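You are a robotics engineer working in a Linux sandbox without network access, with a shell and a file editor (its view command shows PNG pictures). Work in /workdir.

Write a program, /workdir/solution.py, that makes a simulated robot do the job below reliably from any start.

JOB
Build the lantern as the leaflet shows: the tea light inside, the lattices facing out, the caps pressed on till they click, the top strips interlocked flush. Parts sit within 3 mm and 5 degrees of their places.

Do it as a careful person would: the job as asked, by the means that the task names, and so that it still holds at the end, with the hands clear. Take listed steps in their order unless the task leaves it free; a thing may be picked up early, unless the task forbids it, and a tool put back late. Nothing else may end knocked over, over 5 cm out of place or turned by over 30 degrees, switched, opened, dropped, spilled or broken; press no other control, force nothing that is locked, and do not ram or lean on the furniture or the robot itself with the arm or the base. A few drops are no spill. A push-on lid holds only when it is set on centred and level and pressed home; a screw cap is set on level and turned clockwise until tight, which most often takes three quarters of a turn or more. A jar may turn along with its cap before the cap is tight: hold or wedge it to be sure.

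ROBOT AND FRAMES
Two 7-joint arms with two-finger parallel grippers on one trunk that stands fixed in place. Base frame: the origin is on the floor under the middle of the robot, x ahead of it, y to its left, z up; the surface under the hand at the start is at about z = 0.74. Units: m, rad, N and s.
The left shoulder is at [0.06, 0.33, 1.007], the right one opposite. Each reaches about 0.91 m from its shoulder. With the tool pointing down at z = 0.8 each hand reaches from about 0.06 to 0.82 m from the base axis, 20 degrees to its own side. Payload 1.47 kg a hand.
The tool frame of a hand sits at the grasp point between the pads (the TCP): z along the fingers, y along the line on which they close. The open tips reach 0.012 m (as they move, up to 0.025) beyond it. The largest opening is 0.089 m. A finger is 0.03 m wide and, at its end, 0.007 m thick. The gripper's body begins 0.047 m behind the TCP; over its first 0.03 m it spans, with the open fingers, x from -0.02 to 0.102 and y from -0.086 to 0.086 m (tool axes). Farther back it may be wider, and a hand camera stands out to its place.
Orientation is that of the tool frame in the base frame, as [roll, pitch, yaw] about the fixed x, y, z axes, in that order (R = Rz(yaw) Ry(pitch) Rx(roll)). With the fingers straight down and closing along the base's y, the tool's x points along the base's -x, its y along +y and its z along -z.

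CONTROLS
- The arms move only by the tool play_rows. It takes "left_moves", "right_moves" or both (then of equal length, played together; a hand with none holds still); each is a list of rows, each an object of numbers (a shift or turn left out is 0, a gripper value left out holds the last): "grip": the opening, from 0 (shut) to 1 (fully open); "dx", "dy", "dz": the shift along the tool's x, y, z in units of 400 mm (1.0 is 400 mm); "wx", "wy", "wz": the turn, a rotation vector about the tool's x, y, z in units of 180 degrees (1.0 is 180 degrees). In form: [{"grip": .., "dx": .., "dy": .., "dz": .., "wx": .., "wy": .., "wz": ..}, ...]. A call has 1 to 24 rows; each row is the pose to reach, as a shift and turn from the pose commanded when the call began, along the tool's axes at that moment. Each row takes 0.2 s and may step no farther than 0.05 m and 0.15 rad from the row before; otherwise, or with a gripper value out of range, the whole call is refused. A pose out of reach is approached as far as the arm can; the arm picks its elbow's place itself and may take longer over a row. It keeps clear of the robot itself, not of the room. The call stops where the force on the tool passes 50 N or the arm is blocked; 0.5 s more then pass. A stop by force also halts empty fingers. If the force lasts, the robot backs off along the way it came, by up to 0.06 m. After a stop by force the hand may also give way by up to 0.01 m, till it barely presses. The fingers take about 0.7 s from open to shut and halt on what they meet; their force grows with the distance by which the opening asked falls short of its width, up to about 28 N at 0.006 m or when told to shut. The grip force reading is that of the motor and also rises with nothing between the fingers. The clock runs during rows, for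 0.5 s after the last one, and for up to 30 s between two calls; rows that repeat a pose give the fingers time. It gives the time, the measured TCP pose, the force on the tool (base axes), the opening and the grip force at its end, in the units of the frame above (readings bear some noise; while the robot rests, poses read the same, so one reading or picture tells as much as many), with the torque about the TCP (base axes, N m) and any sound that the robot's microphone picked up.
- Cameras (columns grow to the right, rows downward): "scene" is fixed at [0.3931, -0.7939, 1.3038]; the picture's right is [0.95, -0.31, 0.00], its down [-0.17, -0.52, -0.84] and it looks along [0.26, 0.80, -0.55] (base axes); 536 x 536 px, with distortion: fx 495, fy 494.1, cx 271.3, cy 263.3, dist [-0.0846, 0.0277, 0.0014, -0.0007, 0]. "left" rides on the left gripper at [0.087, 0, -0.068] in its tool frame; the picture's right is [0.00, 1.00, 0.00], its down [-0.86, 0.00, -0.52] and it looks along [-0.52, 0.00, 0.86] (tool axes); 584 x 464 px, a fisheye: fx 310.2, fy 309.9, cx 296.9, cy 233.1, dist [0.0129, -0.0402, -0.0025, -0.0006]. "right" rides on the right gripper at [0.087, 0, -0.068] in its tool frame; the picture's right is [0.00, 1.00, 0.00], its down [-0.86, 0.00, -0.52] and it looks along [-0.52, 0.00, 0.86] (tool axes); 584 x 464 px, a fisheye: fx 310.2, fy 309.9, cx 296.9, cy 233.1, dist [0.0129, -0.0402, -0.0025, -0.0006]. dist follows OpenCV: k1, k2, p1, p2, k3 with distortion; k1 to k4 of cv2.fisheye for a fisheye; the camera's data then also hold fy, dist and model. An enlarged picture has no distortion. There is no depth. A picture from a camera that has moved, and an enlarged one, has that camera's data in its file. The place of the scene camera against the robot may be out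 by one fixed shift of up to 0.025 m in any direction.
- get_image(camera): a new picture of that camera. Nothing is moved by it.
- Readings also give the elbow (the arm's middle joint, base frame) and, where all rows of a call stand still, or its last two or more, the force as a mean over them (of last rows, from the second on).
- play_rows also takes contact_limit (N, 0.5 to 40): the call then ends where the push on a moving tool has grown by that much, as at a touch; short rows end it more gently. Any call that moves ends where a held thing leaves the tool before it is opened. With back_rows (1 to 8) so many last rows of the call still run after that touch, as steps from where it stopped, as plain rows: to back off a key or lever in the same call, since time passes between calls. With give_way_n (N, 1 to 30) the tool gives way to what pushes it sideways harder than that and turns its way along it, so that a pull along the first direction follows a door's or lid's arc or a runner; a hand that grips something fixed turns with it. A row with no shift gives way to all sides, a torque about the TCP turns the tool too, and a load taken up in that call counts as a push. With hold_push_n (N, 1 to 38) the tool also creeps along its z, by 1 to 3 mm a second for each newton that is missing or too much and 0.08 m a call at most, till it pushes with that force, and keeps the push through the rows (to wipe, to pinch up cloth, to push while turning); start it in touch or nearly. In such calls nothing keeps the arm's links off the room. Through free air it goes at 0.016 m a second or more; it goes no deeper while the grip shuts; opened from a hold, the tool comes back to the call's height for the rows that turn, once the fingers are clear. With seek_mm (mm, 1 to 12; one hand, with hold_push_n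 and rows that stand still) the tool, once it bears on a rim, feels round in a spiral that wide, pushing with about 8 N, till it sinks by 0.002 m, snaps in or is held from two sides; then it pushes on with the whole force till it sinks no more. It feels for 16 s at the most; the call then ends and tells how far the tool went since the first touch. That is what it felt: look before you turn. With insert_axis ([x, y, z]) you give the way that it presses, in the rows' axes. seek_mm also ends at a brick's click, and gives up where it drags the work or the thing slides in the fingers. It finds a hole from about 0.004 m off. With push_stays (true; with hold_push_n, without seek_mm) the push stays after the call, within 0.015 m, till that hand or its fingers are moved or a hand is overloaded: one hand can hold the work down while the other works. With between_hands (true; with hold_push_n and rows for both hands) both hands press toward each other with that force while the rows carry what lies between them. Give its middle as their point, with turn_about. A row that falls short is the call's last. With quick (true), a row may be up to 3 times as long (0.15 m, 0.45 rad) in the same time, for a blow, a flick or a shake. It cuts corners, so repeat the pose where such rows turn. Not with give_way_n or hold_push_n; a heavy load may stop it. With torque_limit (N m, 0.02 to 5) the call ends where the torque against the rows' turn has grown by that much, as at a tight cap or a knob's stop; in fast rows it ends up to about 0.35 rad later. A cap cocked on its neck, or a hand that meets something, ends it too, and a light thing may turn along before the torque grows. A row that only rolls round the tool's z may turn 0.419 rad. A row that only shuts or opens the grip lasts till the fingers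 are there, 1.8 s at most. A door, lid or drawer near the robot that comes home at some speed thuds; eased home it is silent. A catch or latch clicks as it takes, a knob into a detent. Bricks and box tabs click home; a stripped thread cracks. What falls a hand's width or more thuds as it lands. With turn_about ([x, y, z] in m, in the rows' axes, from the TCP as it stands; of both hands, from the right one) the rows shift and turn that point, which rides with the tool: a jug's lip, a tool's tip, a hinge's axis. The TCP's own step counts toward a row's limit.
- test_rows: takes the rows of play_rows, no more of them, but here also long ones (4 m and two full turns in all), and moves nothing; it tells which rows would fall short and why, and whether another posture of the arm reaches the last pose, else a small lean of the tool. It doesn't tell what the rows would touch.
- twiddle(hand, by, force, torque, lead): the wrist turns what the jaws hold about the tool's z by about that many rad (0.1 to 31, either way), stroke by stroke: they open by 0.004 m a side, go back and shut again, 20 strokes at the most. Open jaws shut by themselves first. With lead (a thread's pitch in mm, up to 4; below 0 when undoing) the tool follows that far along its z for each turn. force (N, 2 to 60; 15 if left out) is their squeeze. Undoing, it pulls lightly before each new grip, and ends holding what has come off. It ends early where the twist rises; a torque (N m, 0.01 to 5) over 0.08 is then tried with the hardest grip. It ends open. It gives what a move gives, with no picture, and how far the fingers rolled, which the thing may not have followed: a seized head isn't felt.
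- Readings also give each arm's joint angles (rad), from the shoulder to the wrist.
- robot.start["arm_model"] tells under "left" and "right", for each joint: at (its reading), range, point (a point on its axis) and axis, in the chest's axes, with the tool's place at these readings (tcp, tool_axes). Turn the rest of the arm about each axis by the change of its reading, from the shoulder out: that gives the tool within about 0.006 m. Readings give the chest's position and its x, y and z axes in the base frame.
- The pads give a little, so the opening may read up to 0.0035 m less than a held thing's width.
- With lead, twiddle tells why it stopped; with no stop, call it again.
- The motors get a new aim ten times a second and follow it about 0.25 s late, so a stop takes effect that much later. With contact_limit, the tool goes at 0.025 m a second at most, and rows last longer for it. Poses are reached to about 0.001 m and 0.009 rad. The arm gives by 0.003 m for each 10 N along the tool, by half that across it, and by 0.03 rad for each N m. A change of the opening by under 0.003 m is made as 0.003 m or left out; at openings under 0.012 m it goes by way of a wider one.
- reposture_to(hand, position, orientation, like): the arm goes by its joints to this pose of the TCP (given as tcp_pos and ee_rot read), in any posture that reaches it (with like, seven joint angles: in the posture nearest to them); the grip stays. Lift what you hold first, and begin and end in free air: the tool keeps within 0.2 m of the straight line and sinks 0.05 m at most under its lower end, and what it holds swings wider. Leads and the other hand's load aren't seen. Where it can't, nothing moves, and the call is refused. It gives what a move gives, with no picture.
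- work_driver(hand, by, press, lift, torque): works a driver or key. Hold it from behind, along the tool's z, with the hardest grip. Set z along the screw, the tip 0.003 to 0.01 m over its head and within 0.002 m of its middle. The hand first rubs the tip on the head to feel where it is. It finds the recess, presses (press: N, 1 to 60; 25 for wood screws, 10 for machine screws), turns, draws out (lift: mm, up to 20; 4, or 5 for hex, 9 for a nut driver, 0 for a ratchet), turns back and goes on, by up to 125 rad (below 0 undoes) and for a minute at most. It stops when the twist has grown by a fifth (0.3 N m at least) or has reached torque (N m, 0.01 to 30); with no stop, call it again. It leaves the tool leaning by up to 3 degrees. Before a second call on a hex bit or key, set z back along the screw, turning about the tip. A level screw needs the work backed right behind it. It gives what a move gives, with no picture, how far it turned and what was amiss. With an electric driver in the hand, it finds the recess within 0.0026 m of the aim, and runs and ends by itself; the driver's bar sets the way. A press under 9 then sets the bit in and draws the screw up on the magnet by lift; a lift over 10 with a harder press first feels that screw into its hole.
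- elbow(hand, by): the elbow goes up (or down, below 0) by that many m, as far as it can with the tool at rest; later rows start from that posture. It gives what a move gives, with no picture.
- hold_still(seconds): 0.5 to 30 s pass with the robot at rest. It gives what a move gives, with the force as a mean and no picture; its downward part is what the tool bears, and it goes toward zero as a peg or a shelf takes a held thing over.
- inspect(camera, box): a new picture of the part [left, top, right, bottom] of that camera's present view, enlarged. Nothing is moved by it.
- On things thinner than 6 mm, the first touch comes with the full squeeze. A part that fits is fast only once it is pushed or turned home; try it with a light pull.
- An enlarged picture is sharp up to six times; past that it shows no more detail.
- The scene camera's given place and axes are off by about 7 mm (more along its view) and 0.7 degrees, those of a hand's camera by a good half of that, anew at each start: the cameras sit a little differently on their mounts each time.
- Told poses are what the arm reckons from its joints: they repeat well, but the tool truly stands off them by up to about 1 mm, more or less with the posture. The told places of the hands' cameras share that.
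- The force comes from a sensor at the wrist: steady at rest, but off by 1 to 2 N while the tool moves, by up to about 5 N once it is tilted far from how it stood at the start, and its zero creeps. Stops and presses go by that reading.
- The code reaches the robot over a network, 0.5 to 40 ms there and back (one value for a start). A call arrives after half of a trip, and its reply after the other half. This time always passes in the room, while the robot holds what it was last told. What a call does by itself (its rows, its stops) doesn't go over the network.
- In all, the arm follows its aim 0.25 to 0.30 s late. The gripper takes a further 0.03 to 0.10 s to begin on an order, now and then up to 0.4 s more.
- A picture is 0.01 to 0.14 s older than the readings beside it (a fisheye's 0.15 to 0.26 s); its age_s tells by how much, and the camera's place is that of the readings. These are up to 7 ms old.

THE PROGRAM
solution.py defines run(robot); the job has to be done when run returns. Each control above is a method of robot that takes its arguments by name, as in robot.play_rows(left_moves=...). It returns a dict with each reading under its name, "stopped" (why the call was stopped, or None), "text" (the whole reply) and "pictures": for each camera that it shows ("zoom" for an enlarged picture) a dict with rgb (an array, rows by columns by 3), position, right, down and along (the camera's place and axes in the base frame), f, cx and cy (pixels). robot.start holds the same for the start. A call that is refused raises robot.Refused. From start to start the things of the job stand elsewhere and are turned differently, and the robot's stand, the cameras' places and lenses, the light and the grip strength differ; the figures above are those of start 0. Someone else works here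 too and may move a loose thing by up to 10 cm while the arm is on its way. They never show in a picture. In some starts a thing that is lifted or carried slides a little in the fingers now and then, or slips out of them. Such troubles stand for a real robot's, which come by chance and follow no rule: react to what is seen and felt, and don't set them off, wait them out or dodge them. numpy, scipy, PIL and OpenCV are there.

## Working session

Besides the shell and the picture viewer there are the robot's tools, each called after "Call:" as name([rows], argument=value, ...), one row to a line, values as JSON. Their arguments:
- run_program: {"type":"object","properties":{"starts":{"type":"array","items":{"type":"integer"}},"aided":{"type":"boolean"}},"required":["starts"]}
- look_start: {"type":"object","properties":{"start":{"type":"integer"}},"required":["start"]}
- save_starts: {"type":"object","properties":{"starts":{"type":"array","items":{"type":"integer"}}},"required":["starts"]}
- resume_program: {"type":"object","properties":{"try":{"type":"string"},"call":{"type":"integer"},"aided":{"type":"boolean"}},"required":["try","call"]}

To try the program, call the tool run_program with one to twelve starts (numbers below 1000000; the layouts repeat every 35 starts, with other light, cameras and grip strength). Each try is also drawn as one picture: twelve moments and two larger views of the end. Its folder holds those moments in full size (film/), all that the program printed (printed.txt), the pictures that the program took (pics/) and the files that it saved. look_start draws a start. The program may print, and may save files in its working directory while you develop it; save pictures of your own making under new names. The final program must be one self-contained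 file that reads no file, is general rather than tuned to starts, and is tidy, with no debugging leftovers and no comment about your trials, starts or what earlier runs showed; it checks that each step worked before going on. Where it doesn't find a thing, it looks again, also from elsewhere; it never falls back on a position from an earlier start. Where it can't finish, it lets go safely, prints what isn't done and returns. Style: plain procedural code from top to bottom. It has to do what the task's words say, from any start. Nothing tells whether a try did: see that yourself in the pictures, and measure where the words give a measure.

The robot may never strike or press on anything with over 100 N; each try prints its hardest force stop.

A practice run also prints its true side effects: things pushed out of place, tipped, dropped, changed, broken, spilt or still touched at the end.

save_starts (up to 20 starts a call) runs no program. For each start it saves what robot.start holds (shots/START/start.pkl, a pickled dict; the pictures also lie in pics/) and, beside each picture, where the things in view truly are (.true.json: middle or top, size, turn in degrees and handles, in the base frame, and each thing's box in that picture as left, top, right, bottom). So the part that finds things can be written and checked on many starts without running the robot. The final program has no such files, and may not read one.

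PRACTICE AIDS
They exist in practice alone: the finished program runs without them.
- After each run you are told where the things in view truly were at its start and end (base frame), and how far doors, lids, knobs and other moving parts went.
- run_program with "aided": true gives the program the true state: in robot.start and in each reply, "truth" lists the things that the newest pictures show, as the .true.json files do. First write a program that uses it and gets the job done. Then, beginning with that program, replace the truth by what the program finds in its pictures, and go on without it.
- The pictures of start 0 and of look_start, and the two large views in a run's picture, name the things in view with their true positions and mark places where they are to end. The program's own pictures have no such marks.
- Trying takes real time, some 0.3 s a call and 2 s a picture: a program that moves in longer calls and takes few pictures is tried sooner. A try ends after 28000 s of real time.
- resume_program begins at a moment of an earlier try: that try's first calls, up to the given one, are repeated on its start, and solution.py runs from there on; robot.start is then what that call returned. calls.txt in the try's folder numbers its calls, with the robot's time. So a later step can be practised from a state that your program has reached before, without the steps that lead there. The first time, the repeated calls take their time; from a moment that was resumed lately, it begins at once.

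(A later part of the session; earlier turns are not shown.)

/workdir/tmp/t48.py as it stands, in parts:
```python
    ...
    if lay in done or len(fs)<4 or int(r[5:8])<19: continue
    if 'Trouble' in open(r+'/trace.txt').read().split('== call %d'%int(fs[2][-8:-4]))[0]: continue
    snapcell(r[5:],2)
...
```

View /tmp/m1.png

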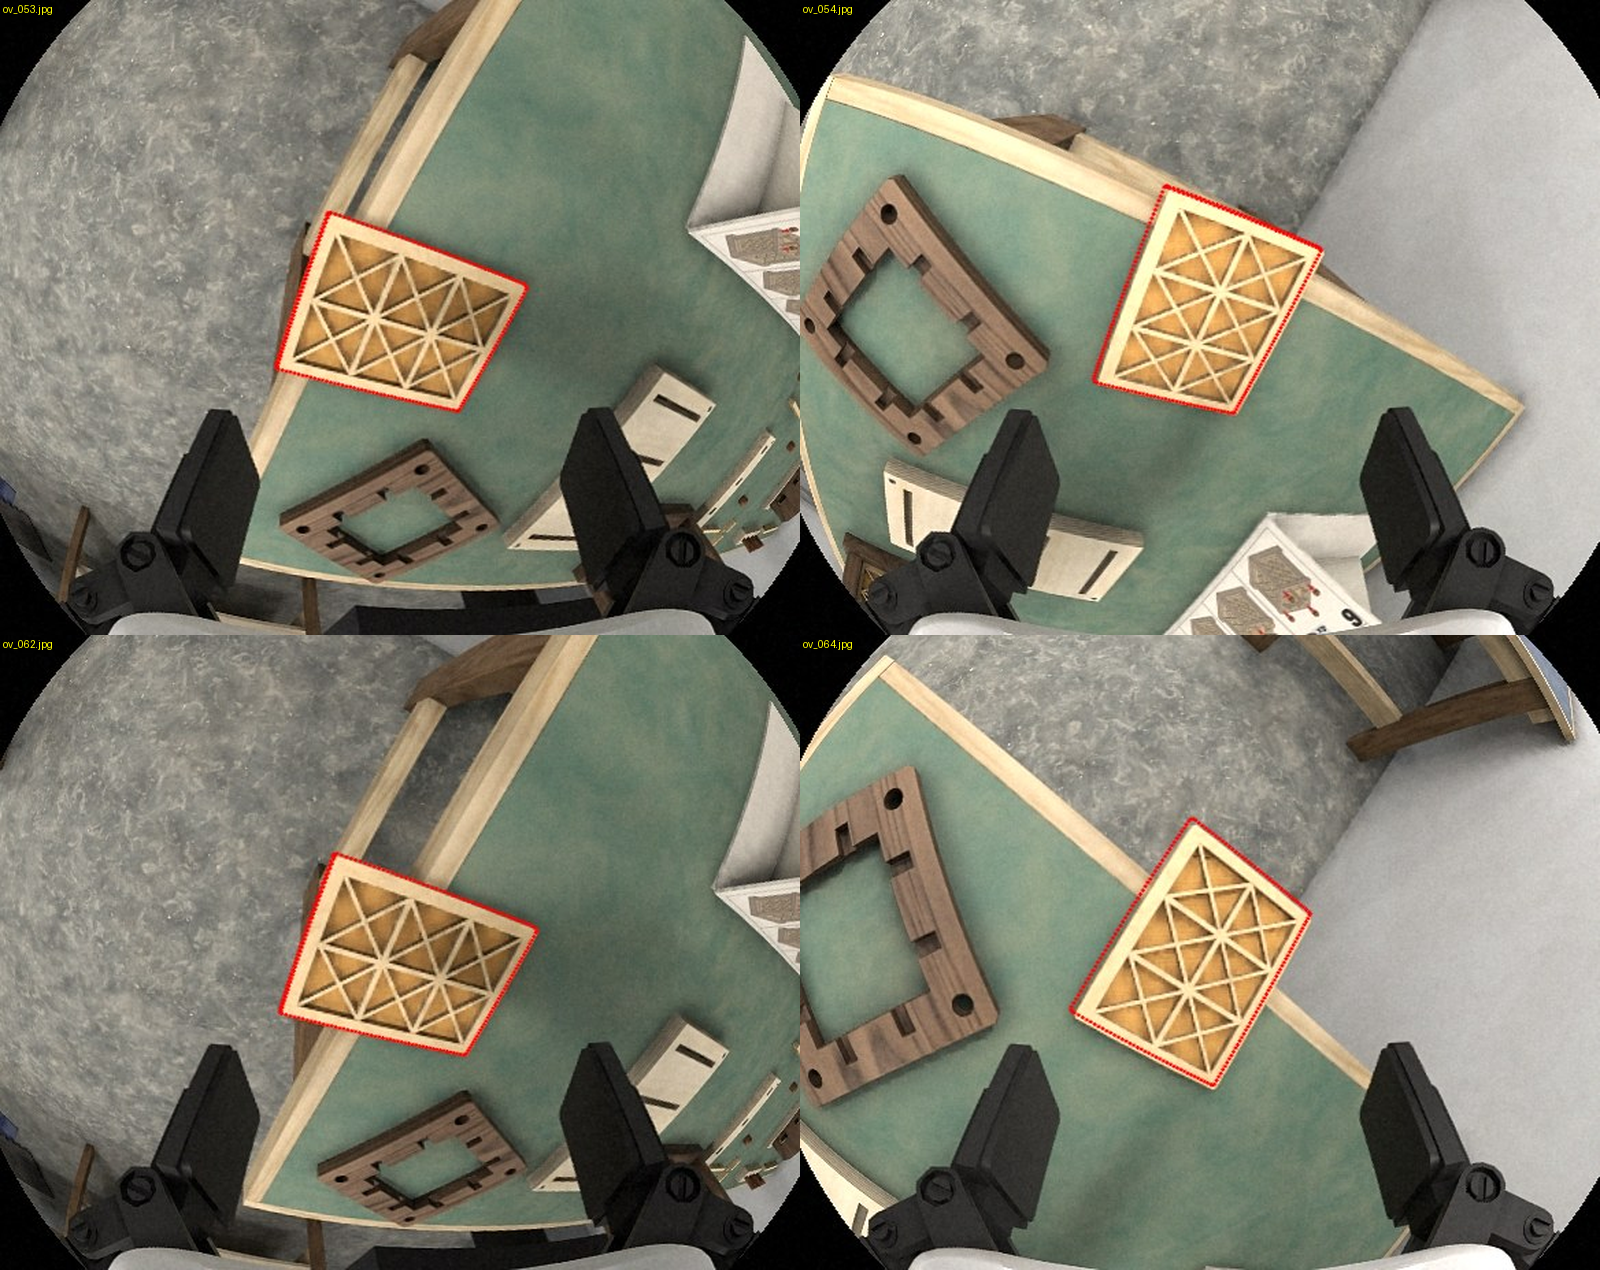

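```bash
cd /workdir; grep -B1 "found panel" runs/0[23]*/trace.txt | grep -v "^--" | paste - - | sed 's/runs\///g; s/\/trace.txt//g' | awk '{$8="";print}' | cut -c1-150
```

```text
024_start38- lattice -693 1207 0 0 0.61029696  panel 0.95 [0.5145, 0.2309, 0.815] [0. 0.56 0.83] False
024_start38- lattice 0 0 -252 421 0.61029696  panel 0.94 [0.515, 0.228, 0.8117] [-0.01 0.55 0.84] True
024_start38- lattice 0 0 -545 1001 0.61029696  panel 0.97 [0.52, 0.2338, 0.8132] [0.08 0.52 0.85] True
024_start38- lattice 0 0 -906 1648 0.61029696  panel 0.99 [0.3598, 0.1911, 0.7545] [-0.05 0.98 0.18] True
024_start40- lattice 166 1653 0 0 0.66889477  panel 0.99 [0.7939, -0.088, 0.7518] [ 0.17 -0.98 0. ] True
024_start40- lattice 390 780 0 0 0.66889477  panel 1.0 [0.7757, 0.0243, 0.7438] [ 0. -1. 0.] False
024_start40- lattice 373 780 0 0 0.66889477  panel 0.8 [0.7378, 0.0698, 0.7277] [-0.04 -1. 0. ] True
024_start40- lattice 0 0 470 780 0.66889477  panel 0.98 [0.7386, 0.0998, 0.7424] [-0.02 -1. 0. ] False
024_start40- lattice 436 780 0 0 0.66889477  panel 0.99 [0.7411, 0.0689, 0.7438] [-0. -1. 0.] False
024_start40- lattice 434 780 0 0 0.66889477  panel 0.97 [0.731, 0.1023, 0.7438] [-0. -1. 0.] False
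024_start40- lattice 0 0 487 780 0.66889477  panel 0.99 [0.7396, 0.0705, 0.7438] [-0. -1. 0.] False
024_start40- lattice 466 780 0 0 0.66889477  panel 0.96 [0.7291, 0.1086, 0.7438] [-0. -1. 0.] False
024_start40- lattice 391 780 0 0 0.66889477  panel 1.0 [0.7392, 0.0694, 0.7438] [-0. -1. 0.] False
024_start40- lattice 464 780 0 0 0.66889477  panel 0.88 [0.7285, 0.1044, 0.7413] [-0.02 -1. 0.01] True
024_start40- lattice 472 780 0 0 0.66889477  panel 0.98 [0.7373, 0.0659, 0.7438] [ 0. -1. 0.] False
024_start40- lattice 448 780 0 0 0.66889477  panel 0.93 [0.7386, 0.0921, 0.7414] [-0.02 -1. 0.02] True
024_start40- lattice 0 0 480 780 0.66889477  panel 0.99 [0.728, 0.0543, 0.7438] [-0. -1. 0.] False
024_start40- lattice 0 0 458 780 0.66889477  panel 0.99 [0.726, 0.1019, 0.7438] [-0. -1. 0.] False
024_start40- lattice 443 780 0 0 0.66889477  panel 0.99 [0.7348, 0.0712, 0.742] [-0.02 -1. 0. ] True
024_start40- lattice 461 780 0 0 0.66889477  panel 0.99 [0.7361, 0.102, 0.742] [-0.02 -1. 0. ] True
024_start40- lattice 435 780 0 0 0.66889477  panel 1.0 [0.7388, 0.0651, 0.7438] [-0. -1. 0.] False
024_start40- lattice 0 0 405 780 0.66889477  panel 1.0 [0.73, 0.0973, 0.7424] [-0.02 -1. 0. ] False
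024_start40- lattice 0 0 487 780 0.66889477  panel 0.96 [0.7371, 0.0628, 0.7438] [ 0. -1. 0.] False
024_start40- lattice 0 0 407 780 0.66889477  panel 0.97 [0.7404, 0.0865, 0.7422] [-0.02 -1. 0.01] False
024_start40- lattice 479 780 0 0 0.66889477  panel 0.96 [0.7421, 0.1169, 0.7438] [-0. -1. 0.] False
024_start40- lattice 0 0 428 780 0.66889477  panel 0.88 [0.7337, 0.0809, 0.7417] [-0.02 -1. 0. ] False
024_start40- lattice 451 780 0 0 0.66889477  panel 0.97 [0.7356, 0.1088, 0.7423] [-0.02 -1. 0. ] True
024_start42- lattice 0 0 -143 296 0.66034997  panel 0.97 [0.5244, 0.331, 0.8063] [0. 0.08 1. ] True
024_start48- lattice 0 0 337 1739 0.69952106  panel 0.99 [0.7074, 0.3393, 0.7563] [-0.02 -0.98 0.2 ] False
024_start48- lattice 0 0 418 780 0.69952106  panel 0.95 [0.7115, 0.3314, 0.7554] [-0.02 -0.98 0.19] False
024_start48- lattice 0 0 412 780 0.69952106  panel 0.98 [0.7112, 0.3379, 0.753] [-0.01 -0.98 0.2 ] False
024_start48- lattice 408 780 0 0 0.69952106  panel 0.99 [0.7129, 0.3424, 0.753] [-0.01 -0.98 0.2 ] True
024_start48- lattice 422 780 0 0 0.69952106  panel 1.0 [0.7116, 0.3814, 0.7533] [-0.01 -0.98 0.2 ] True
024_start48- lattice 0 0 436 780 0.69952106  panel 0.99 [0.7119, 0.4232, 0.7542] [-0.08 -0.99 0.13] False
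024_start48- lattice 0 0 425 780 0.69952106  panel 1.0 [0.7103, 0.393, 0.7542] [-0.01 -0.98 0.2 ] False
024_start48- lattice 430 780 0 0 0.69952106  panel 0.99 [0.7099, 0.4351, 0.7546] [-0.04 -0.99 0.16] True
024_start48- lattice 0 0 413 768 0.69952106  panel 1.0 [0.7681, 0.4528, 0.743] [-0. -1. 0.] False
024_start48- lattice -91 214 20 119 0.69952106  panel 0.98 [0.5934, 0.3281, 0.8066] [0.01 0.09 1. ] False
024_start48- lattice 47 170 -83 157 0.69952106  panel 0.98 [0.5932, 0.3288, 0.8047] [0. 0.09 1. ] True
024_start48- lattice 208 1342 0 0 0.69952106  panel 1.0 [0.6864, 0.4592, 0.743] [ 0. -1. 0.] False
024_start48- lattice 0 0 439 780 0.69952106  panel 0.97 [0.6616, 0.447, 0.743] [ 0. -1. 0.] False
024_start48- lattice 0 0 445 780 0.69952106  panel 0.94 [0.6606, 0.4395, 0.743] [ 0. -1. 0.] False
024_start48- lattice 0 0 440 780 0.69952106  panel 0.97 [0.6607, 0.4415, 0.743] [ 0. -1. 0.] False
024_start48- lattice 0 0 446 780 0.69952106  panel 0.95 [0.6608, 0.4399, 0.743] [-0. -1. 0.] False
024_start48- lattice 425 780 0 0 0.69952106  panel 1.0 [0.6604, 0.4424, 0.743] [-0. -1. 0.] False
024_start48- lattice 436 780 0 0 0.69952106  panel 0.95 [0.6602, 0.4407, 0.743] [ 0. -1. 0.] False
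024_start48- lattice 439 780 0 0 0.69952106  panel 0.95 [0.6605, 0.4408, 0.743] [-0. -1. 0.] False
024_start48- lattice 0 0 435 780 0.69952106  panel 0.94 [0.6608, 0.4423, 0.743] [ 0. -1. 0.] False
024_start48- lattice 430 780 0 0 0.69952106  panel 1.0 [0.6595, 0.4421, 0.743] [-0. -1. 0.] False
024_start48- lattice 428 780 0 0 0.69952106  panel 1.0 [0.658, 0.4412, 0.743] [ 0. -1. 0.] False
024_start48- lattice 0 0 432 780 0.69952106  panel 0.93 [0.659, 0.4392, 0.743] [ 0. -1. 0.] False
024_start48- lattice 0 0 433 780 0.69952106  panel 0.93 [0.658, 0.4412, 0.743] [ 0. -1. 0.] False
024_start50- lattice 0 0 -925 1659 0.70923  panel 0.93 [0.4202, 0.1797, 0.7526] [0.17 0.98 0.03] True
024_start50- lattice 0 0 -535 780 0.70923  panel 0.99 [0.3742, 0.1667, 0.7437] [0. 1. 0.] False
024_start50- lattice -547 780 0 0 0.70923  panel 1.0 [0.3404, 0.132, 0.7437] [-0. 1. 0.] False
024_start50- lattice -781 1256 0 0 0.70923  panel 1.0 [0.2145, -0.0612, 0.7437] [0. 1. 0.] False
024_start50- lattice 0 0 -546 780 0.70923  panel 0.99 [0.3678, -0.1582, 0.7437] [-0. 1. 0.] False
024_start50- lattice -547 780 0 0 0.70923  panel 1.0 [0.366, -0.1591, 0.7437] [0. 1. 0.] False
024_start50- lattice 0 0 -547 780 0.70923  panel 1.0 [0.3639, -0.1584, 0.741] [-0.01 1. 0. ] True
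024_start50- lattice -547 780 0 0 0.70923  panel 0.94 [0.4301, -0.1944, 0.7414] [0.02 1. 0.01] False
024_start50- lattice 0 0 -548 780 0.70923  panel 0.95 [0.4699, -0.1932, 0.7414] [0.02 1. 0.01] True
024_start50- lattice -547 780 0 0 0.70923  panel 0.93 [0.431, -0.2034, 0.7414] [0.02 1. 0.01] False
024_start50- lattice 0 0 -548 780 0.70923  panel 0.93 [0.4704, -0.1933, 0.7418] [0.02 1. 0.01] True
024_start50- lattice 0 0 -548 780 0.70923  panel 0.97 [0.4323, -0.2044, 0.7416] [-0.01 1. 0.01] True
024_start50- lattice 0 0 -547 780 0.70923  panel 0.94 [0.4671, -0.1922, 0.7417] [0.01 1. 0.01] True
024_start50- lattice -547 780 0 0 0.70923  panel 0.92 [0.432, -0.2007, 0.7415] [0.01 1. 0.01] False
024_start50- lattice -548 780 0 0 0.70923  panel 0.93 [0.4731, -0.2012, 0.7416] [-0. 1. 0.01] False
024_start50- lattice -528 780 0 0 0.70923  panel 1.0 [0.4395, -0.2012, 0.7422] [-0.01 1. 0.02] False
024_start50- lattice 0 0 -548 780 0.70923  panel 0.93 [0.4719, -0.192, 0.7414] [0.02 1. 0.01] True
024_start51- lattice 279 1339 0 0 0.51722085  panel 0.92 [0.6661, 0.4283, 0.7601] [ 0. -1. 0.01] True
024_start51- lattice 434 780 0 0 0.51722085  panel 0.91 [0.6328, 0.4279, 0.7602] [-0. -1. 0.] True
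024_start51- lattice 495 760 0 0 0.51722085  panel 0.95 [0.5973, 0.4488, 0.7607] [-0.04 -1. 0.04] True
024_start51- lattice 482 775 0 0 0.51722085  panel 0.96 [0.5772, 0.4826, 0.7594] [-0.03 -1. 0.04] True
024_start51- lattice 0 0 499 780 0.51722085  panel 0.96 [0.5877, 0.516, 0.7585] [-0.02 -1. 0.04] False
024_start51- lattice 0 0 427 780 0.51722085  panel 0.99 [0.5586, 0.5023, 0.759] [-0.02 -1. 0.04] False
024_start51- lattice 0 0 414 778 0.51722085  panel 1.0 [0.5285, 0.5023, 0.7588] [-0.02 -1. 0.03] False
024_start51- lattice 419 780 0 0 0.51722085  panel 0.99 [0.5033, 0.5265, 0.758] [-0. -1. 0.] True
024_start51- lattice 414 780 0 0 0.51722085  panel 0.98 [0.5011, 0.5615, 0.7562] [ 0.1 -0.99 0.12] True
024_start51- lattice 0 0 410 780 0.51722085  panel 1.0 [0.4969, 0.5942, 0.7539] [ 0.09 -0.99 0.1 ] False
024_start51- lattice 0 0 425 780 0.51722085  panel 0.98 [0.4964, 0.5627, 0.755] [ 0.09 -0.99 0.11] False
024_start51- lattice 0 0 422 780 0.51722085  panel 0.96 [0.4829, 0.5923, 0.7521] [ 0.04 -0.99 0.11] False
024_start51- lattice 0 0 439 780 0.51722085  panel 1.0 [0.4849, 0.5838, 0.7521] [ 0.04 -0.99 0.12] False
024_start51- lattice 409 780 0 0 0.51722085  panel 1.0 [0.4827, 0.5909, 0.7521] [ 0.02 -0.99 0.12] True
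024_start51- lattice 433 780 0 0 0.51722085  panel 1.0 [0.4877, 0.5808, 0.7518] [ 0.03 -0.99 0.12] True
024_start51- lattice 0 0 403 780 0.51722085  panel 1.0 [0.4882, 0.588, 0.7522] [ 0.01 -0.99 0.12] False
024_start51- lattice 445 780 0 0 0.51722085  panel 1.0 [0.4927, 0.5773, 0.7519] [ 0.02 -0.99 0.13] True
024_start51- lattice 0 0 409 780 0.51722085  panel 1.0 [0.494, 0.583, 0.7519] [-0.01 -0.99 0.14] False
024_start51- lattice 464 780 0 0 0.51722085  panel 1.0 [0.4972, 0.5764, 0.7517] [ 0.01 -0.99 0.14] True
024_start51- lattice 456 780 0 0 0.51722085  panel 1.0 [0.5017, 0.5657, 0.7517] [ 0.01 -0.99 0.15] True
024_start51- lattice 396 780 0 0 0.51722085  panel 1.0 [0.4993, 0.5699, 0.7518] [-0.01 -0.99 0.14] True
024_start51- lattice 408 780 0 0 0.51722085  panel 1.0 [0.4939, 0.5834, 0.7512] [-0.01 -0.99 0.13] True
024_start51- lattice 454 780 0 0 0.51722085  panel 1.0 [0.4981, 0.575, 0.7515] [ 0.01 -0.99 0.14] True
024_start51- lattice 397 780 0 0 0.51722085  panel 1.0 [0.4946, 0.5802, 0.7514] [-0.01 -0.99 0.13] True
025_start50- lattice 0 0 -546 780 0.70923  panel 1.0 [0.3661, -0.1572, 0.7422] [-0.03 1. 0.01] True
025_start50- lattice -548 780 0 0 0.70923  panel 0.99 [0.3485, -0.188, 0.7437] [-0. 1. 0.] False
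026_start50- lattice -987 1428 0 0 0.70923  panel 1.0 [0.3719, -0.1655, 0.7437] [-0. 1. 0.] False
026_start50- lattice 0 0 -545 780 0.70923  panel 1.0 [0.3694, -0.158, 0.7437] [-0. 1. 0.] False
029_start37- lattice 81 390 0 0 0.64914083  panel 0.97 [0.6628, 0.49, 0.7998] [-0.98 0.02 0.18] True
029_start37- lattice 0 0 0 0 0.64914083  panel 0.95 [0.9234, 0.2217, 0.8698] [0.32 0.86 0.4 ] True
029_start38- lattice 0 0 -609 1114 0.6120635  panel 0.83 [0.5098, 0.2311, 0.8181] [0. 0.51 0.86] True
029_start38- lattice 102 195 -103 195 0.6120635  panel 0.99 [0.3609, 0.2284, 0.8025] [-0. 0. 1.] False
029_start39- lattice 186 1838 0 0 0.6316609  panel 0.98 [0.7646, 0.3218, 0.7526] [ 0.01 -0.98 0.17] True
029_start39- lattice 0 0 60 171 0.6316609  panel 0.97 [0.6439, 0.3278, 0.804] [-0. 0.09 1. ] False
029_start39- lattice 431 780 0 0 0.6316609  panel 1.0 [0.7861, 0.2713, 0.7503] [ 0.21 -0.98 0. ] True
029_start39- lattice 0 0 434 780 0.6316609  panel 1.0 [0.7343, 0.1932, 0.7393] [-0.01 -1. 0. ] False
029_start39- lattice 452 780 0 0 0.6316609  panel 0.99 [0.7296, 0.1919, 0.7431] [ 0. -1. 0.] False
029_start39- lattice 0 0 450 780 0.6316609  panel 1.0 [0.7257, 0.1916, 0.7402] [-0. -1. 0.] False
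029_start39- lattice 443 780 0 0 0.6316609  panel 0.99 [0.7233, 0.191, 0.7391] [-0. -1. 0.] True
029_start39- lattice 442 780 0 0 0.6316609  panel 0.99 [0.7225, 0.1909, 0.7393] [-0. -1. 0.] True
029_start39- lattice 0 0 442 780 0.6316609  panel 1.0 [0.7213, 0.1905, 0.7388] [-0. -1. 0.] False
029_start39- lattice 460 780 0 0 0.6316609  panel 0.99 [0.7192, 0.1895, 0.7402] [ 0. -1. 0.] True
029_start39- lattice 0 0 436 780 0.6316609  panel 0.99 [0.7162, 0.1889, 0.7391] [-0. -1. 0.] False
029_start39- lattice 459 780 0 0 0.6316609  panel 1.0 [0.715, 0.189, 0.7399] [ 0. -1. 0.] True
029_start39- lattice 452 780 0 0 0.6316609  panel 1.0 [0.7127, 0.1891, 0.7404] [-0. -1. 0.] True
029_start39- lattice 458 780 0 0 0.6316609  panel 0.99 [0.7125, 0.1891, 0.7405] [ 0.01 -1. 0. ] True
029_start39- lattice 206 2442 0 0 0.6316609  panel 1.0 [0.7111, 0.1878, 0.7431] [ 0. -1. 0.] False
029_start39- lattice 463 780 0 0 0.6316609  panel 1.0 [0.7129, 0.1877, 0.7431] [-0. -1. 0.] False
029_start39- lattice 465 780 0 0 0.6316609  panel 1.0 [0.7153, 0.1885, 0.7431] [-0. -1. 0.] False
029_start39- lattice 0 0 473 780 0.6316609  panel 1.0 [0.715, 0.1886, 0.7431] [-0. -1. 0.] False
029_start39- lattice 467 780 0 0 0.6316609  panel 1.0 [0.7154, 0.189, 0.7431] [-0. -1. 0.] False
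029_start39- lattice 448 780 0 0 0.6316609  panel 1.0 [0.7138, 0.1885, 0.7406] [-0. -1. 0.] True
029_start39- lattice 444 780 0 0 0.6316609  panel 1.0 [0.7148, 0.1894, 0.7431] [-0. -1. 0.] False
029_start39- lattice 457 780 0 0 0.6316609  panel 1.0 [0.7136, 0.1903, 0.7405] [ 0.01 -1. 0. ] True
029_start40- lattice 0 0 -1087 1783 0.6477022  panel 0.99 [0.7025, -0.0986, 0.7593] [-0.06 0.98 0.2 ] True
029_start40- lattice -499 780 0 0 0.6477022  panel 0.97 [0.7191, -0.1309, 0.7556] [-0.01 0.98 0.18] False
029_start40- lattice 0 0 -500 780 0.6477022  panel 0.97 [0.7145, -0.137, 0.7537] [-0. 0.99 0.17] True
029_start40- lattice 0 0 -497 780 0.6477022  panel 0.97 [0.7144, -0.1432, 0.7534] [-0.01 0.99 0.16] True
029_start40- lattice -498 780 0 0 0.6477022  panel 0.96 [0.7139, -0.1485, 0.7528] [-0. 0.99 0.16] False
029_start40- lattice -498 780 0 0 0.6477022  panel 0.97 [0.7128, -0.1531, 0.7527] [-0.01 0.99 0.15] False
029_start40- lattice 0 0 -495 780 0.6477022  panel 1.0 [0.7117, -0.1578, 0.7432] [0. 1. 0.] False
029_start40- lattice 441 780 0 0 0.6477022  panel 1.0 [0.7153, -0.0591, 0.7599] [ 0.02 -1. 0.01] True
029_start40- lattice 469 780 0 0 0.6477022  panel 0.98 [0.75, 0.0078, 0.7527] [ 0.04 -0.99 0.14] True
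029_start40- lattice 0 0 433 707 0.6477022  panel 1.0 [0.7132, 0.1315, 0.7432] [ 0. -1. 0.] False
029_start40- lattice 0 0 432 776 0.6477022  panel 0.99 [0.7031, 0.1477, 0.7432] [-0. -1. 0.] False
029_start40- lattice 0 0 478 779 0.6477022  panel 1.0 [0.7034, 0.1534, 0.7432] [-0. -1. 0.] False
029_start40- lattice 0 0 485 757 0.6477022  panel 1.0 [0.7029, 0.1531, 0.7432] [-0. -1. 0.] False
029_start40- lattice 480 750 0 0 0.6477022  panel 1.0 [0.702, 0.1504, 0.7432] [-0. -1. 0.] False
029_start40- lattice 503 747 0 0 0.6477022  panel 1.0 [0.7018, 0.1534, 0.7432] [-0. -1. 0.] False
029_start40- lattice 500 739 0 0 0.6477022  panel 1.0 [0.7014, 0.1533, 0.7432] [-0. -1. 0.] False
029_start40- lattice 0 0 501 746 0.6477022  panel 1.0 [0.7019, 0.1532, 0.7432] [-0. -1. 0.] False
029_start40- lattice 0 0 491 749 0.6477022  panel 1.0 [0.7016, 0.1491, 0.7432] [-0. -1. 0.] False
029_start40- lattice 469 775 0 0 0.6477022  panel 1.0 [0.7006, 0.1535, 0.7432] [-0. -1. 0.] False
029_start40- lattice 0 0 487 733 0.6477022  panel 0.99 [0.7003, 0.1528, 0.7432] [-0. -1. 0.] False
029_start42- lattice 0 0 -943 1557 0.63652694  panel 0.99 [0.4781, 0.3411, 0.7541] [-0.01 0.98 0.19] True
029_start42- lattice -489 780 0 0 0.63652694  panel 1.0 [0.477, 0.4607, 0.7434] [-0. 1. 0.] False
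029_start42- lattice 0 0 -489 780 0.63652694  panel 1.0 [0.5104, 0.4655, 0.7434] [0. 1. 0.] False
029_start42- lattice 0 0 -489 780 0.63652694  panel 1.0 [0.5164, 0.4685, 0.7434] [0. 1. 0.] False
029_start42- lattice 0 0 -489 780 0.63652694  panel 1.0 [0.5187, 0.4717, 0.7434] [0. 1. 0.] False
029_start42- lattice -489 780 0 0 0.63652694  panel 1.0 [0.522, 0.4706, 0.7434] [0. 1. 0.] False
029_start42- lattice -489 780 0 0 0.63652694  panel 1.0 [0.5228, 0.4697, 0.7434] [0. 1. 0.] False
< truncated lines 151-216 >
....] False
029_start49- lattice 0 0 -481 756 0.66670936  panel 0.91 [0.3926, 0.0635, 0.7429] [-0. 1. 0.] False
029_start49- lattice 0 0 -502 767 0.66670936  panel 1.0 [0.3997, 0.044, 0.7429] [-0. 1. 0.] False
029_start49- lattice -496 774 0 0 0.66670936  panel 1.0 [0.4065, 0.0398, 0.7429] [-0. 1. 0.] False
029_start49- lattice 0 0 -501 780 0.66670936  panel 1.0 [0.4091, 0.0283, 0.7429] [-0. 1. 0.] False
029_start49- lattice -501 780 0 0 0.66670936  panel 0.97 [0.4119, 0.0275, 0.7429] [0. 1. 0.] False
029_start49- lattice 0 0 -502 780 0.66670936  panel 0.98 [0.4125, 0.0272, 0.7429] [-0. 1. 0.] False
029_start49- lattice 0 0 -501 779 0.66670936  panel 0.97 [0.414, 0.0265, 0.7429] [-0. 1. 0.] False
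029_start49- lattice 0 0 -502 780 0.66670936  panel 0.91 [0.4155, 0.028, 0.7429] [-0. 1. 0.] False
029_start49- lattice 0 0 -498 778 0.66670936  panel 1.0 [0.4171, 0.0212, 0.7429] [-0. 1. 0.] False
029_start49- lattice 0 0 385 780 0.66670936  panel 0.98 [0.4147, -0.0808, 0.7607] [-0. -1. 0.] False
029_start49- lattice 336 780 0 0 0.66670936  panel 0.98 [0.4228, 0.0062, 0.7531] [-0.03 -0.99 0.14] True
029_start49- lattice 0 0 382 780 0.66670936  panel 0.98 [0.4198, 0.0154, 0.752] [-0.03 -0.99 0.13] False
029_start49- lattice 422 780 0 0 0.66670936  panel 1.0 [0.4087, 0.0242, 0.7429] [ 0. -1. 0.] False
029_start49- lattice 425 780 0 0 0.66670936  panel 1.0 [0.4193, 0.0272, 0.7429] [-0. -1. 0.] False
029_start49- lattice 0 0 399 774 0.66670936  panel 0.79 [0.425, 0.0212, 0.7429] [ 0. -1. 0.] False
029_start50- lattice -904 1412 0 0 0.6822367  panel 0.97 [0.4687, 0.2763, 0.8087] [0.05 0.52 0.85] False
029_start50- lattice -129 195 123 195 0.6822367  panel 0.99 [0.301, 0.0665, 0.8025] [-0. -0. 1.] False
029_start51- lattice 0 0 139 466 0.5335686  panel 0.94 [0.5942, 0.3821, 0.8125] [-0.16 -0.08 0.98] False
029_start52- lattice 0 0 294 1440 0.6598385  panel 0.94 [0.7201, 0.3917, 0.7541] [ 0.01 -0.98 0.17] False
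029_start52- lattice 402 780 0 0 0.6598385  panel 1.0 [0.7427, 0.2805, 0.744] [-0. -1. 0.] False
029_start52- lattice 411 780 0 0 0.6598385  panel 1.0 [0.6748, 0.2516, 0.744] [ 0. -1. 0.] False
029_start52- lattice 0 0 -512 780 0.6598385  panel 0.96 [0.6732, 0.3488, 0.7616] [-0.02 1. 0.01] True
029_start52- lattice -511 780 0 0 0.6598385  panel 1.0 [0.7101, 0.2541, 0.744] [-0. 1. 0.] False
029_start52- lattice -512 780 0 0 0.6598385  panel 1.0 [0.706, 0.2465, 0.744] [0. 1. 0.] False
029_start52- lattice -511 780 0 0 0.6598385  panel 1.0 [0.7045, 0.2458, 0.744] [-0. 1. 0.] False
029_start52- lattice -512 780 0 0 0.6598385  panel 1.0 [0.7007, 0.2457, 0.744] [-0. 1. 0.] False
029_start52- lattice -511 780 0 0 0.6598385  panel 1.0 [0.6991, 0.2444, 0.744] [0. 1. 0.] False
029_start52- lattice -511 780 0 0 0.6598385  panel 1.0 [0.6941, 0.2435, 0.744] [-0. 1. 0.] False
029_start52- lattice 0 0 -511 780 0.6598385  panel 1.0 [0.6883, 0.2426, 0.744] [-0. 1. 0.] False
029_start52- lattice -511 780 0 0 0.6598385  panel 1.0 [0.6872, 0.2428, 0.744] [-0. 1. 0.] False
029_start52- lattice 0 0 -511 780 0.6598385  panel 1.0 [0.6861, 0.2432, 0.744] [-0. 1. 0.] False
029_start52- lattice -511 780 0 0 0.6598385  panel 1.0 [0.6847, 0.2429, 0.744] [-0. 1. 0.] False
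029_start52- lattice 0 0 -511 780 0.6598385  panel 1.0 [0.6825, 0.2432, 0.744] [-0. 1. 0.] False
029_start52- lattice 0 0 -511 780 0.6598385  panel 1.0 [0.6814, 0.2434, 0.744] [0. 1. 0.] False
029_start52- lattice 0 0 -511 780 0.6598385  panel 1.0 [0.6798, 0.2434, 0.744] [0. 1. 0.] False
029_start52- lattice 0 0 -512 780 0.6598385  panel 1.0 [0.6728, 0.2437, 0.744] [0. 1. 0.] False
029_start52- lattice 0 0 -511 780 0.6598385  panel 1.0 [0.6731, 0.244, 0.744] [0. 1. 0.] False
029_start52- lattice -512 780 0 0 0.6598385  panel 1.0 [0.6711, 0.2434, 0.744] [0. 1. 0.] False
029_start52- lattice 0 0 -512 780 0.6598385  panel 1.0 [0.6661, 0.2415, 0.744] [0. 1. 0.] False
029_start52- lattice -511 780 0 0 0.6598385  panel 1.0 [0.6663, 0.2412, 0.744] [0. 1. 0.] False
029_start52- lattice 0 0 -512 780 0.6598385  panel 1.0 [0.6628, 0.2407, 0.744] [0. 1. 0.] False
029_start55- lattice 0 0 -855 1354 0.67767566  panel 0.98 [0.4163, 0.3817, 0.7539] [-0.03 0.98 0.17] True
029_start55- lattice 0 0 -516 780 0.67767566  panel 0.99 [0.419, 0.4165, 0.7541] [-0.03 0.98 0.18] True
029_start55- lattice -516 780 0 0 0.67767566  panel 0.99 [0.4286, 0.4799, 0.7536] [-0.2 0.98 0. ] False
029_start55- lattice 0 0 -515 780 0.67767566  panel 1.0 [0.4355, 0.5038, 0.7438] [-0. 1. 0.] False
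029_start55- lattice -516 780 0 0 0.67767566  panel 0.99 [0.4568, 0.5122, 0.7438] [0. 1. 0.] False
029_start55- lattice -516 780 0 0 0.67767566  panel 1.0 [0.4628, 0.5159, 0.7438] [0. 1. 0.] False
029_start55- lattice 0 0 -516 780 0.67767566  panel 1.0 [0.4704, 0.5217, 0.7438] [0. 1. 0.] False
029_start55- lattice 0 0 -516 780 0.67767566  panel 1.0 [0.4711, 0.5178, 0.7438] [0. 1. 0.] False
029_start55- lattice -516 780 0 0 0.67767566  panel 1.0 [0.4691, 0.5192, 0.7438] [0. 1. 0.] False
029_start55- lattice -516 780 0 0 0.67767566  panel 1.0 [0.4702, 0.5198, 0.7438] [-0. 1. 0.] False
029_start55- lattice -517 780 0 0 0.67767566  panel 1.0 [0.4713, 0.5205, 0.7438] [-0. 1. 0.] False
029_start55- lattice -516 780 0 0 0.67767566  panel 1.0 [0.4703, 0.5203, 0.7438] [-0. 1. 0.] False
029_start55- lattice 0 0 -516 780 0.67767566  panel 1.0 [0.4714, 0.5199, 0.7438] [-0. 1. 0.] False
029_start55- lattice -517 780 0 0 0.67767566  panel 1.0 [0.4725, 0.5173, 0.7438] [-0. 1. 0.] False
029_start55- lattice 0 0 -516 780 0.67767566  panel 1.0 [0.4738, 0.5161, 0.7438] [0. 1. 0.] False
029_start55- lattice 0 0 -515 780 0.67767566  panel 1.0 [0.4726, 0.5157, 0.7438] [0. 1. 0.] False
029_start55- lattice 0 0 -517 780 0.67767566  panel 1.0 [0.4725, 0.5163, 0.7438] [-0. 1. 0.] False
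029_start55- lattice -516 780 0 0 0.67767566  panel 1.0 [0.472, 0.5164, 0.7438] [0. 1. 0.] False
029_start55- lattice -517 780 0 0 0.67767566  panel 1.0 [0.4704, 0.5154, 0.7438] [0. 1. 0.] False
029_start55- lattice 0 0 -517 780 0.67767566  panel 1.0 [0.4707, 0.5156, 0.7438] [0. 1. 0.] False
029_start55- lattice 0 0 -517 780 0.67767566  panel 1.0 [0.4707, 0.5151, 0.7438] [0. 1. 0.] False
029_start55- lattice 0 0 -516 780 0.67767566  panel 1.0 [0.4718, 0.516, 0.7438] [0. 1. 0.] False
030_start48- lattice 0 0 348 780 0.71806085  panel 1.0 [0.6963, 0.5904, 0.7431] [ 0. -1. 0.] False
030_start48- lattice 367 780 0 0 0.71806085  panel 1.0 [0.681, 0.6246, 0.7431] [-0. -1. 0.] False
030_start48- lattice -133 195 82 195 0.71806085  panel 0.99 [0.5061, -0.1033, 0.8021] [-0. 0. 1.] False
031_start48- lattice 412 780 0 0 0.71806085  panel 1.0 [0.7135, 0.4452, 0.7431] [-0. -1. 0.] False
031_start48- lattice 210 975 0 0 0.71806085  panel 1.0 [0.6861, 0.6215, 0.7431] [-0. -1. 0.] False
031_start48- lattice -123 195 110 195 0.71806085  panel 0.98 [0.4817, -0.0868, 0.8021] [0. 0. 1.] False
032_start143- lattice 293 1770 0 0 0.6403925  panel 1.05 [0.7011, 0.3075, 0.744] [ 0. -1. 0.] False
032_start143- lattice 397 780 0 0 0.6403925  panel 1.05 [0.6967, 0.5344, 0.744] [ 0. -1. 0.] False
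032_start143- lattice -179 317 177 369 0.6403925  panel 1.04 [0.4027, 0.0452, 0.803] [0. 0. 1.] False
032_start143- lattice -1171 2080 0 0 0.6403925  panel 0.98 [0.3435, 0.1424, 0.7542] [0.02 0.98 0.19] False
032_start143- lattice 0 0 0 0 0.6403925  panel 0.93 [0.8569, -0.0782, 0.7889] [1. 0.03 0.03] True
032_start145- lattice 431 1453 0 0 0.5843524  panel 0.96 [0.7205, 0.2776, 0.762] [-0.01 -1. 0.01] True
032_start145- lattice 483 780 0 0 0.5843524  panel 1.05 [0.7769, 0.4168, 0.7432] [ 0. -1. 0.] False
032_start145- lattice 0 0 501 780 0.5843524  panel 1.05 [0.7725, 0.4321, 0.7432] [ 0. -1. 0.] False
032_start145- lattice 0 0 509 780 0.5843524  panel 1.05 [0.7534, 0.4576, 0.7432] [ 0. -1. 0.] False
032_start145- lattice 0 0 405 780 0.5843524  panel 1.05 [0.7163, 0.5482, 0.7432] [ 0. -1. 0.] False
032_start145- lattice 447 780 0 0 0.5843524  panel 1.05 [0.6869, 0.5835, 0.7432] [-0. -1. 0.] False
032_start145- lattice 0 0 -450 780 0.5843524  panel 1.0 [0.5377, 0.3347, 0.7614] [0.01 1. 0.01] True
032_start145- lattice 0 0 -447 780 0.5843524  panel 1.04 [0.444, 0.3997, 0.7432] [0. 1. 0.] False
032_start145- lattice 0 0 -448 780 0.5843524  panel 1.04 [0.4082, 0.4043, 0.7432] [-0. 1. 0.] False
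032_start145- lattice 0 0 -446 780 0.5843524  panel 1.0 [0.6241, -0.165, 0.7569] [-0.08 0.98 0.18] True
032_start145- lattice 0 0 -450 780 0.5843524  panel 1.05 [0.4249, -0.1636, 0.7432] [-0. 1. 0.] False
032_start145- lattice 0 0 424 780 0.5843524  panel 1.05 [0.4294, -0.1693, 0.7432] [-0. -1. 0.] False
032_start145- lattice -102 195 103 195 0.5843524  panel 1.03 [0.501, -0.1673, 0.8022] [-0. 0. 1.] False
032_start145- lattice -912 1799 0 0 0.5843524  panel 1.05 [0.4372, -0.061, 0.7432] [-0. 1. 0.] False
032_start145- lattice 0 0 -451 780 0.5843524  panel 1.05 [0.414, -0.0566, 0.7432] [-0. 1. 0.] False
032_start145- lattice 0 0 -444 780 0.5843524  panel 1.05 [0.4295, -0.1648, 0.7432] [-0. 1. 0.] False
032_start145- lattice 0 0 -444 780 0.5843524  panel 1.0 [0.5754, -0.16, 0.7468] [-0.04 1. 0.06] True
032_start145- lattice 0 0 -447 780 0.5843524  panel 1.05 [0.4447, -0.1565, 0.7432] [0. 1. 0.] False
032_start145- lattice 0 0 -447 780 0.5843524  panel 1.05 [0.4164, -0.1565, 0.7432] [0. 1. 0.] False
032_start147- lattice 380 1241 0 0 0.56697524  panel 0.93 [0.53, 0.3287, 0.7607] [-0.02 -1. 0.01] True
032_start147- lattice 0 0 339 596 0.56697524  panel 0.77 [0.4789, 0.3269, 0.7437] [-0. -1. 0.] False
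032_start147- lattice 0 0 506 780 0.56697524  panel 0.96 [0.4707, 0.3249, 0.7539] [ 0.04 -0.99 0.16] False
032_start147- lattice 0 0 504 780 0.56697524  panel 0.95 [0.4714, 0.3267, 0.7538] [ 0.03 -0.98 0.18] False
032_start147- lattice 0 0 439 780 0.56697524  panel 0.89 [0.4641, 0.325, 0.7556] [ 0.03 -0.98 0.17] False
032_start147- lattice 509 780 0 0 0.56697524  panel 0.92 [0.4565, 0.3237, 0.755] [ 0.04 -0.99 0.15] True
032_start147- lattice 0 0 419 780 0.56697524  panel 1.05 [0.4424, 0.3241, 0.7437] [-0. -1. 0.] False
032_start147- lattice 451 780 0 0 0.56697524  panel 1.05 [0.408, 0.3224, 0.7437] [-0. -1. 0.] False
032_start147- lattice 0 0 -424 780 0.56697524  panel 0.98 [0.6369, 0.085, 0.755] [0.07 0.98 0.19] True
032_start147- lattice 0 0 -314 576 0.56697524  panel 1.05 [0.5611, 0.1924, 0.7437] [-0. 1. 0.] False
032_start151- lattice 0 0 -102 205 0.6351113  panel 0.97 [0.5338, 0.3311, 0.813] [0.16 0.08 0.98] True
032_start153- lattice 0 0 301 1552 0.67289037  panel 0.98 [0.7068, 0.3596, 0.7553] [-0.01 -0.98 0.2 ] False
032_start153- lattice 426 780 0 0 0.67289037  panel 1.05 [0.7171, 0.4495, 0.7433] [ 0. -1. 0.] False
032_start153- lattice 384 780 0 0 0.67289037  panel 1.05 [0.7011, 0.6279, 0.7433] [-0. -1. 0.] False
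032_start153- lattice -194 309 96 199 0.67289037  panel 1.03 [0.5009, -0.1114, 0.8023] [-0. -0. 1.] False
032_start156- lattice 0 0 383 1227 0.5681483  panel 0.97 [0.7321, 0.4092, 0.7616] [ 0.1 -0.97 0.22] False
032_start156- lattice 0 0 417 780 0.5681483  panel 1.05 [0.6989, 0.6681, 0.7434] [-0. -1. 0.] False
032_start156- lattice 134 240 -185 348 0.5681483  panel 1.03 [0.56, -0.0713, 0.8024] [-0. 0. 1.] False
032_start157- lattice 0 0 251 1677 0.63049865  panel 0.95 [0.7315, 0.3667, 0.7529] [-0.03 -0.99 0.16] False
032_start157- lattice 0 0 367 780 0.63049865  panel 1.05 [0.7609, 0.5621, 0.7426] [ 0. -1. 0.] False
032_start157- lattice 369 780 0 0 0.63049865  panel 1.05 [0.752, 0.5713, 0.7426] [-0. -1. 0.] False
032_start157- lattice 0 0 391 780 0.63049865  panel 1.05 [0.712, 0.5892, 0.7426] [ 0. -1. 0.] False
032_start157- lattice 0 0 399 780 0.63049865  panel 1.05 [0.6916, 0.5928, 0.7426] [-0. -1. 0.] False
032_start157- lattice 0 0 375 780 0.63049865  panel 1.05 [0.6562, 0.6049, 0.7426] [ 0. -1. 0.] False
032_start157- lattice 343 780 0 0 0.63049865  panel 1.05 [0.6061, 0.6526, 0.7426] [ 0. -1. 0.] False
032_start157- lattice 0 0 455 780 0.63049865  panel 1.0 [0.4822, -0.0882, 0.7584] [ 0.22 -0.97 0.11] False
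032_start157- lattice 0 0 427 780 0.63049865  panel 1.05 [0.388, -0.1108, 0.7426] [ 0. -1. 0.] False
032_start157- lattice 0 0 455 780 0.63049865  panel 1.05 [0.3593, -0.1071, 0.7426] [ 0. -1. 0.] False
032_start157- lattice 132 312 -193 336 0.63049865  panel 1.03 [0.4385, -0.0681, 0.8016] [-0. 0. 1.] False
034_start142- lattice 0 0 -179 369 0.65430486  panel 0.97 [0.5341, 0.3808, 0.8122] [-0.16 0.09 0.98] True
034_start143- lattice 170 613 0 0 0.62869394  panel 0.99 [0.6151, 0.2299, 0.8068] [ 0. -0.08 1. ] True
034_start144- lattice 134 2531 0 0 0.6493337  panel 1.05 [0.7747, 0.1683, 0.7444] [ 0. -1. 0.] False
034_start144- lattice 0 0 368 780 0.6493337  panel 1.05 [0.6989, 0.6285, 0.7444] [ 0. -1. 0.] False
034_start144- lattice 0 0 212 1165 0.6493337  panel 1.05 [0.6461, 0.5681, 0.7444] [-0. -1. 0.] False
034_start144- lattice 354 780 0 0 0.6493337  panel 1.05 [0.6388, 0.6284, 0.7444] [ 0. -1. 0.] False
034_start145- lattice 383 1715 0 0 0.60611284  panel 0.92 [0.6704, 0.2939, 0.7589] [-0.03 -1. 0.04] True
034_start145- lattice 0 0 471 780 0.60611284  panel 0.88 [0.664, 0.3739, 0.7532] [ 0.24 -0.97 0.01] False
034_start145- lattice 426 780 0 0 0.60611284  panel 0.99 [0.6642, 0.3809, 0.7521] [ 0.21 -0.98 0.01] True
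034_start145- lattice 0 0 381 780 0.60611284  panel 1.05 [0.685, 0.4747, 0.7433] [ 0. -1. 0.] False
034_start145- lattice 0 0 412 780 0.60611284  panel 1.05 [0.6882, 0.5819, 0.7433] [ 0. -1. 0.] False
034_start147- lattice 13 52 -88 204 0.58946365  panel 1.04 [0.5268, 0.5243, 0.8023] [-0. 0. 1.] False
034_start154- lattice 0 0 232 1514 0.6194667  panel 1.05 [0.6827, 0.4187, 0.7428] [-0. -1. 0.] False
034_start154- lattice 0 0 434 780 0.6194667  panel 1.05 [0.6785, 0.4279, 0.7428] [-0. -1. 0.] False
034_start154- lattice 381 780 0 0 0.6194667  panel 1.05 [0.6735, 0.5535, 0.7428] [ 0. -1. 0.] False
034_start155- lattice 0 0 -896 1365 0.6742517  panel 1.0 [0.422, 0.4187, 0.7579] [-0. 1. 0.01] True
034_start155- lattice 0 0 -520 780 0.6742517  panel 1.0 [0.4622, 0.4117, 0.7539] [0.11 0.99 0.07] True
034_start155- lattice 0 0 -520 780 0.6742517  panel 1.0 [0.4628, 0.4122, 0.7539] [0.12 0.99 0.06] True
034_start155- lattice 0 0 -520 780 0.6742517  panel 1.04 [0.5033, 0.4188, 0.7437] [0. 1. 0.] False
034_start155- lattice 0 0 -518 780 0.6742517  panel 1.05 [0.5073, 0.5815, 0.7437] [0. 1. 0.] False
034_start177- lattice 0 0 464 1365 0.66945297  panel 1.0 [0.5913, 0.5213, 0.7502] [-0.08 -0.99 0.06] False
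034_start177- lattice 0 0 347 780 0.66945297  panel 1.05 [0.6293, 0.6532, 0.7435] [ 0. -1. 0.] False
034_start177- lattice 0 0 341 780 0.66945297  panel 1.05 [0.628, 0.6831, 0.7435] [ 0. -1. 0.] False
034_start179- lattice -38 240 7 243 0.5858647  panel 1.02 [0.4709, 0.2165, 0.7895] [-1. 0. 0.] False
034_start180- lattice 391 1056 0 0 0.61737573  panel 0.99 [0.5507, 0.0712, 0.8075] [-0. -0.73 0.68] True
035_start234- lattice 0 0 -131 287 0.62710494  panel 0.97 [0.4894, 0.3292, 0.8101] [-1. 0. 0.03] True
```

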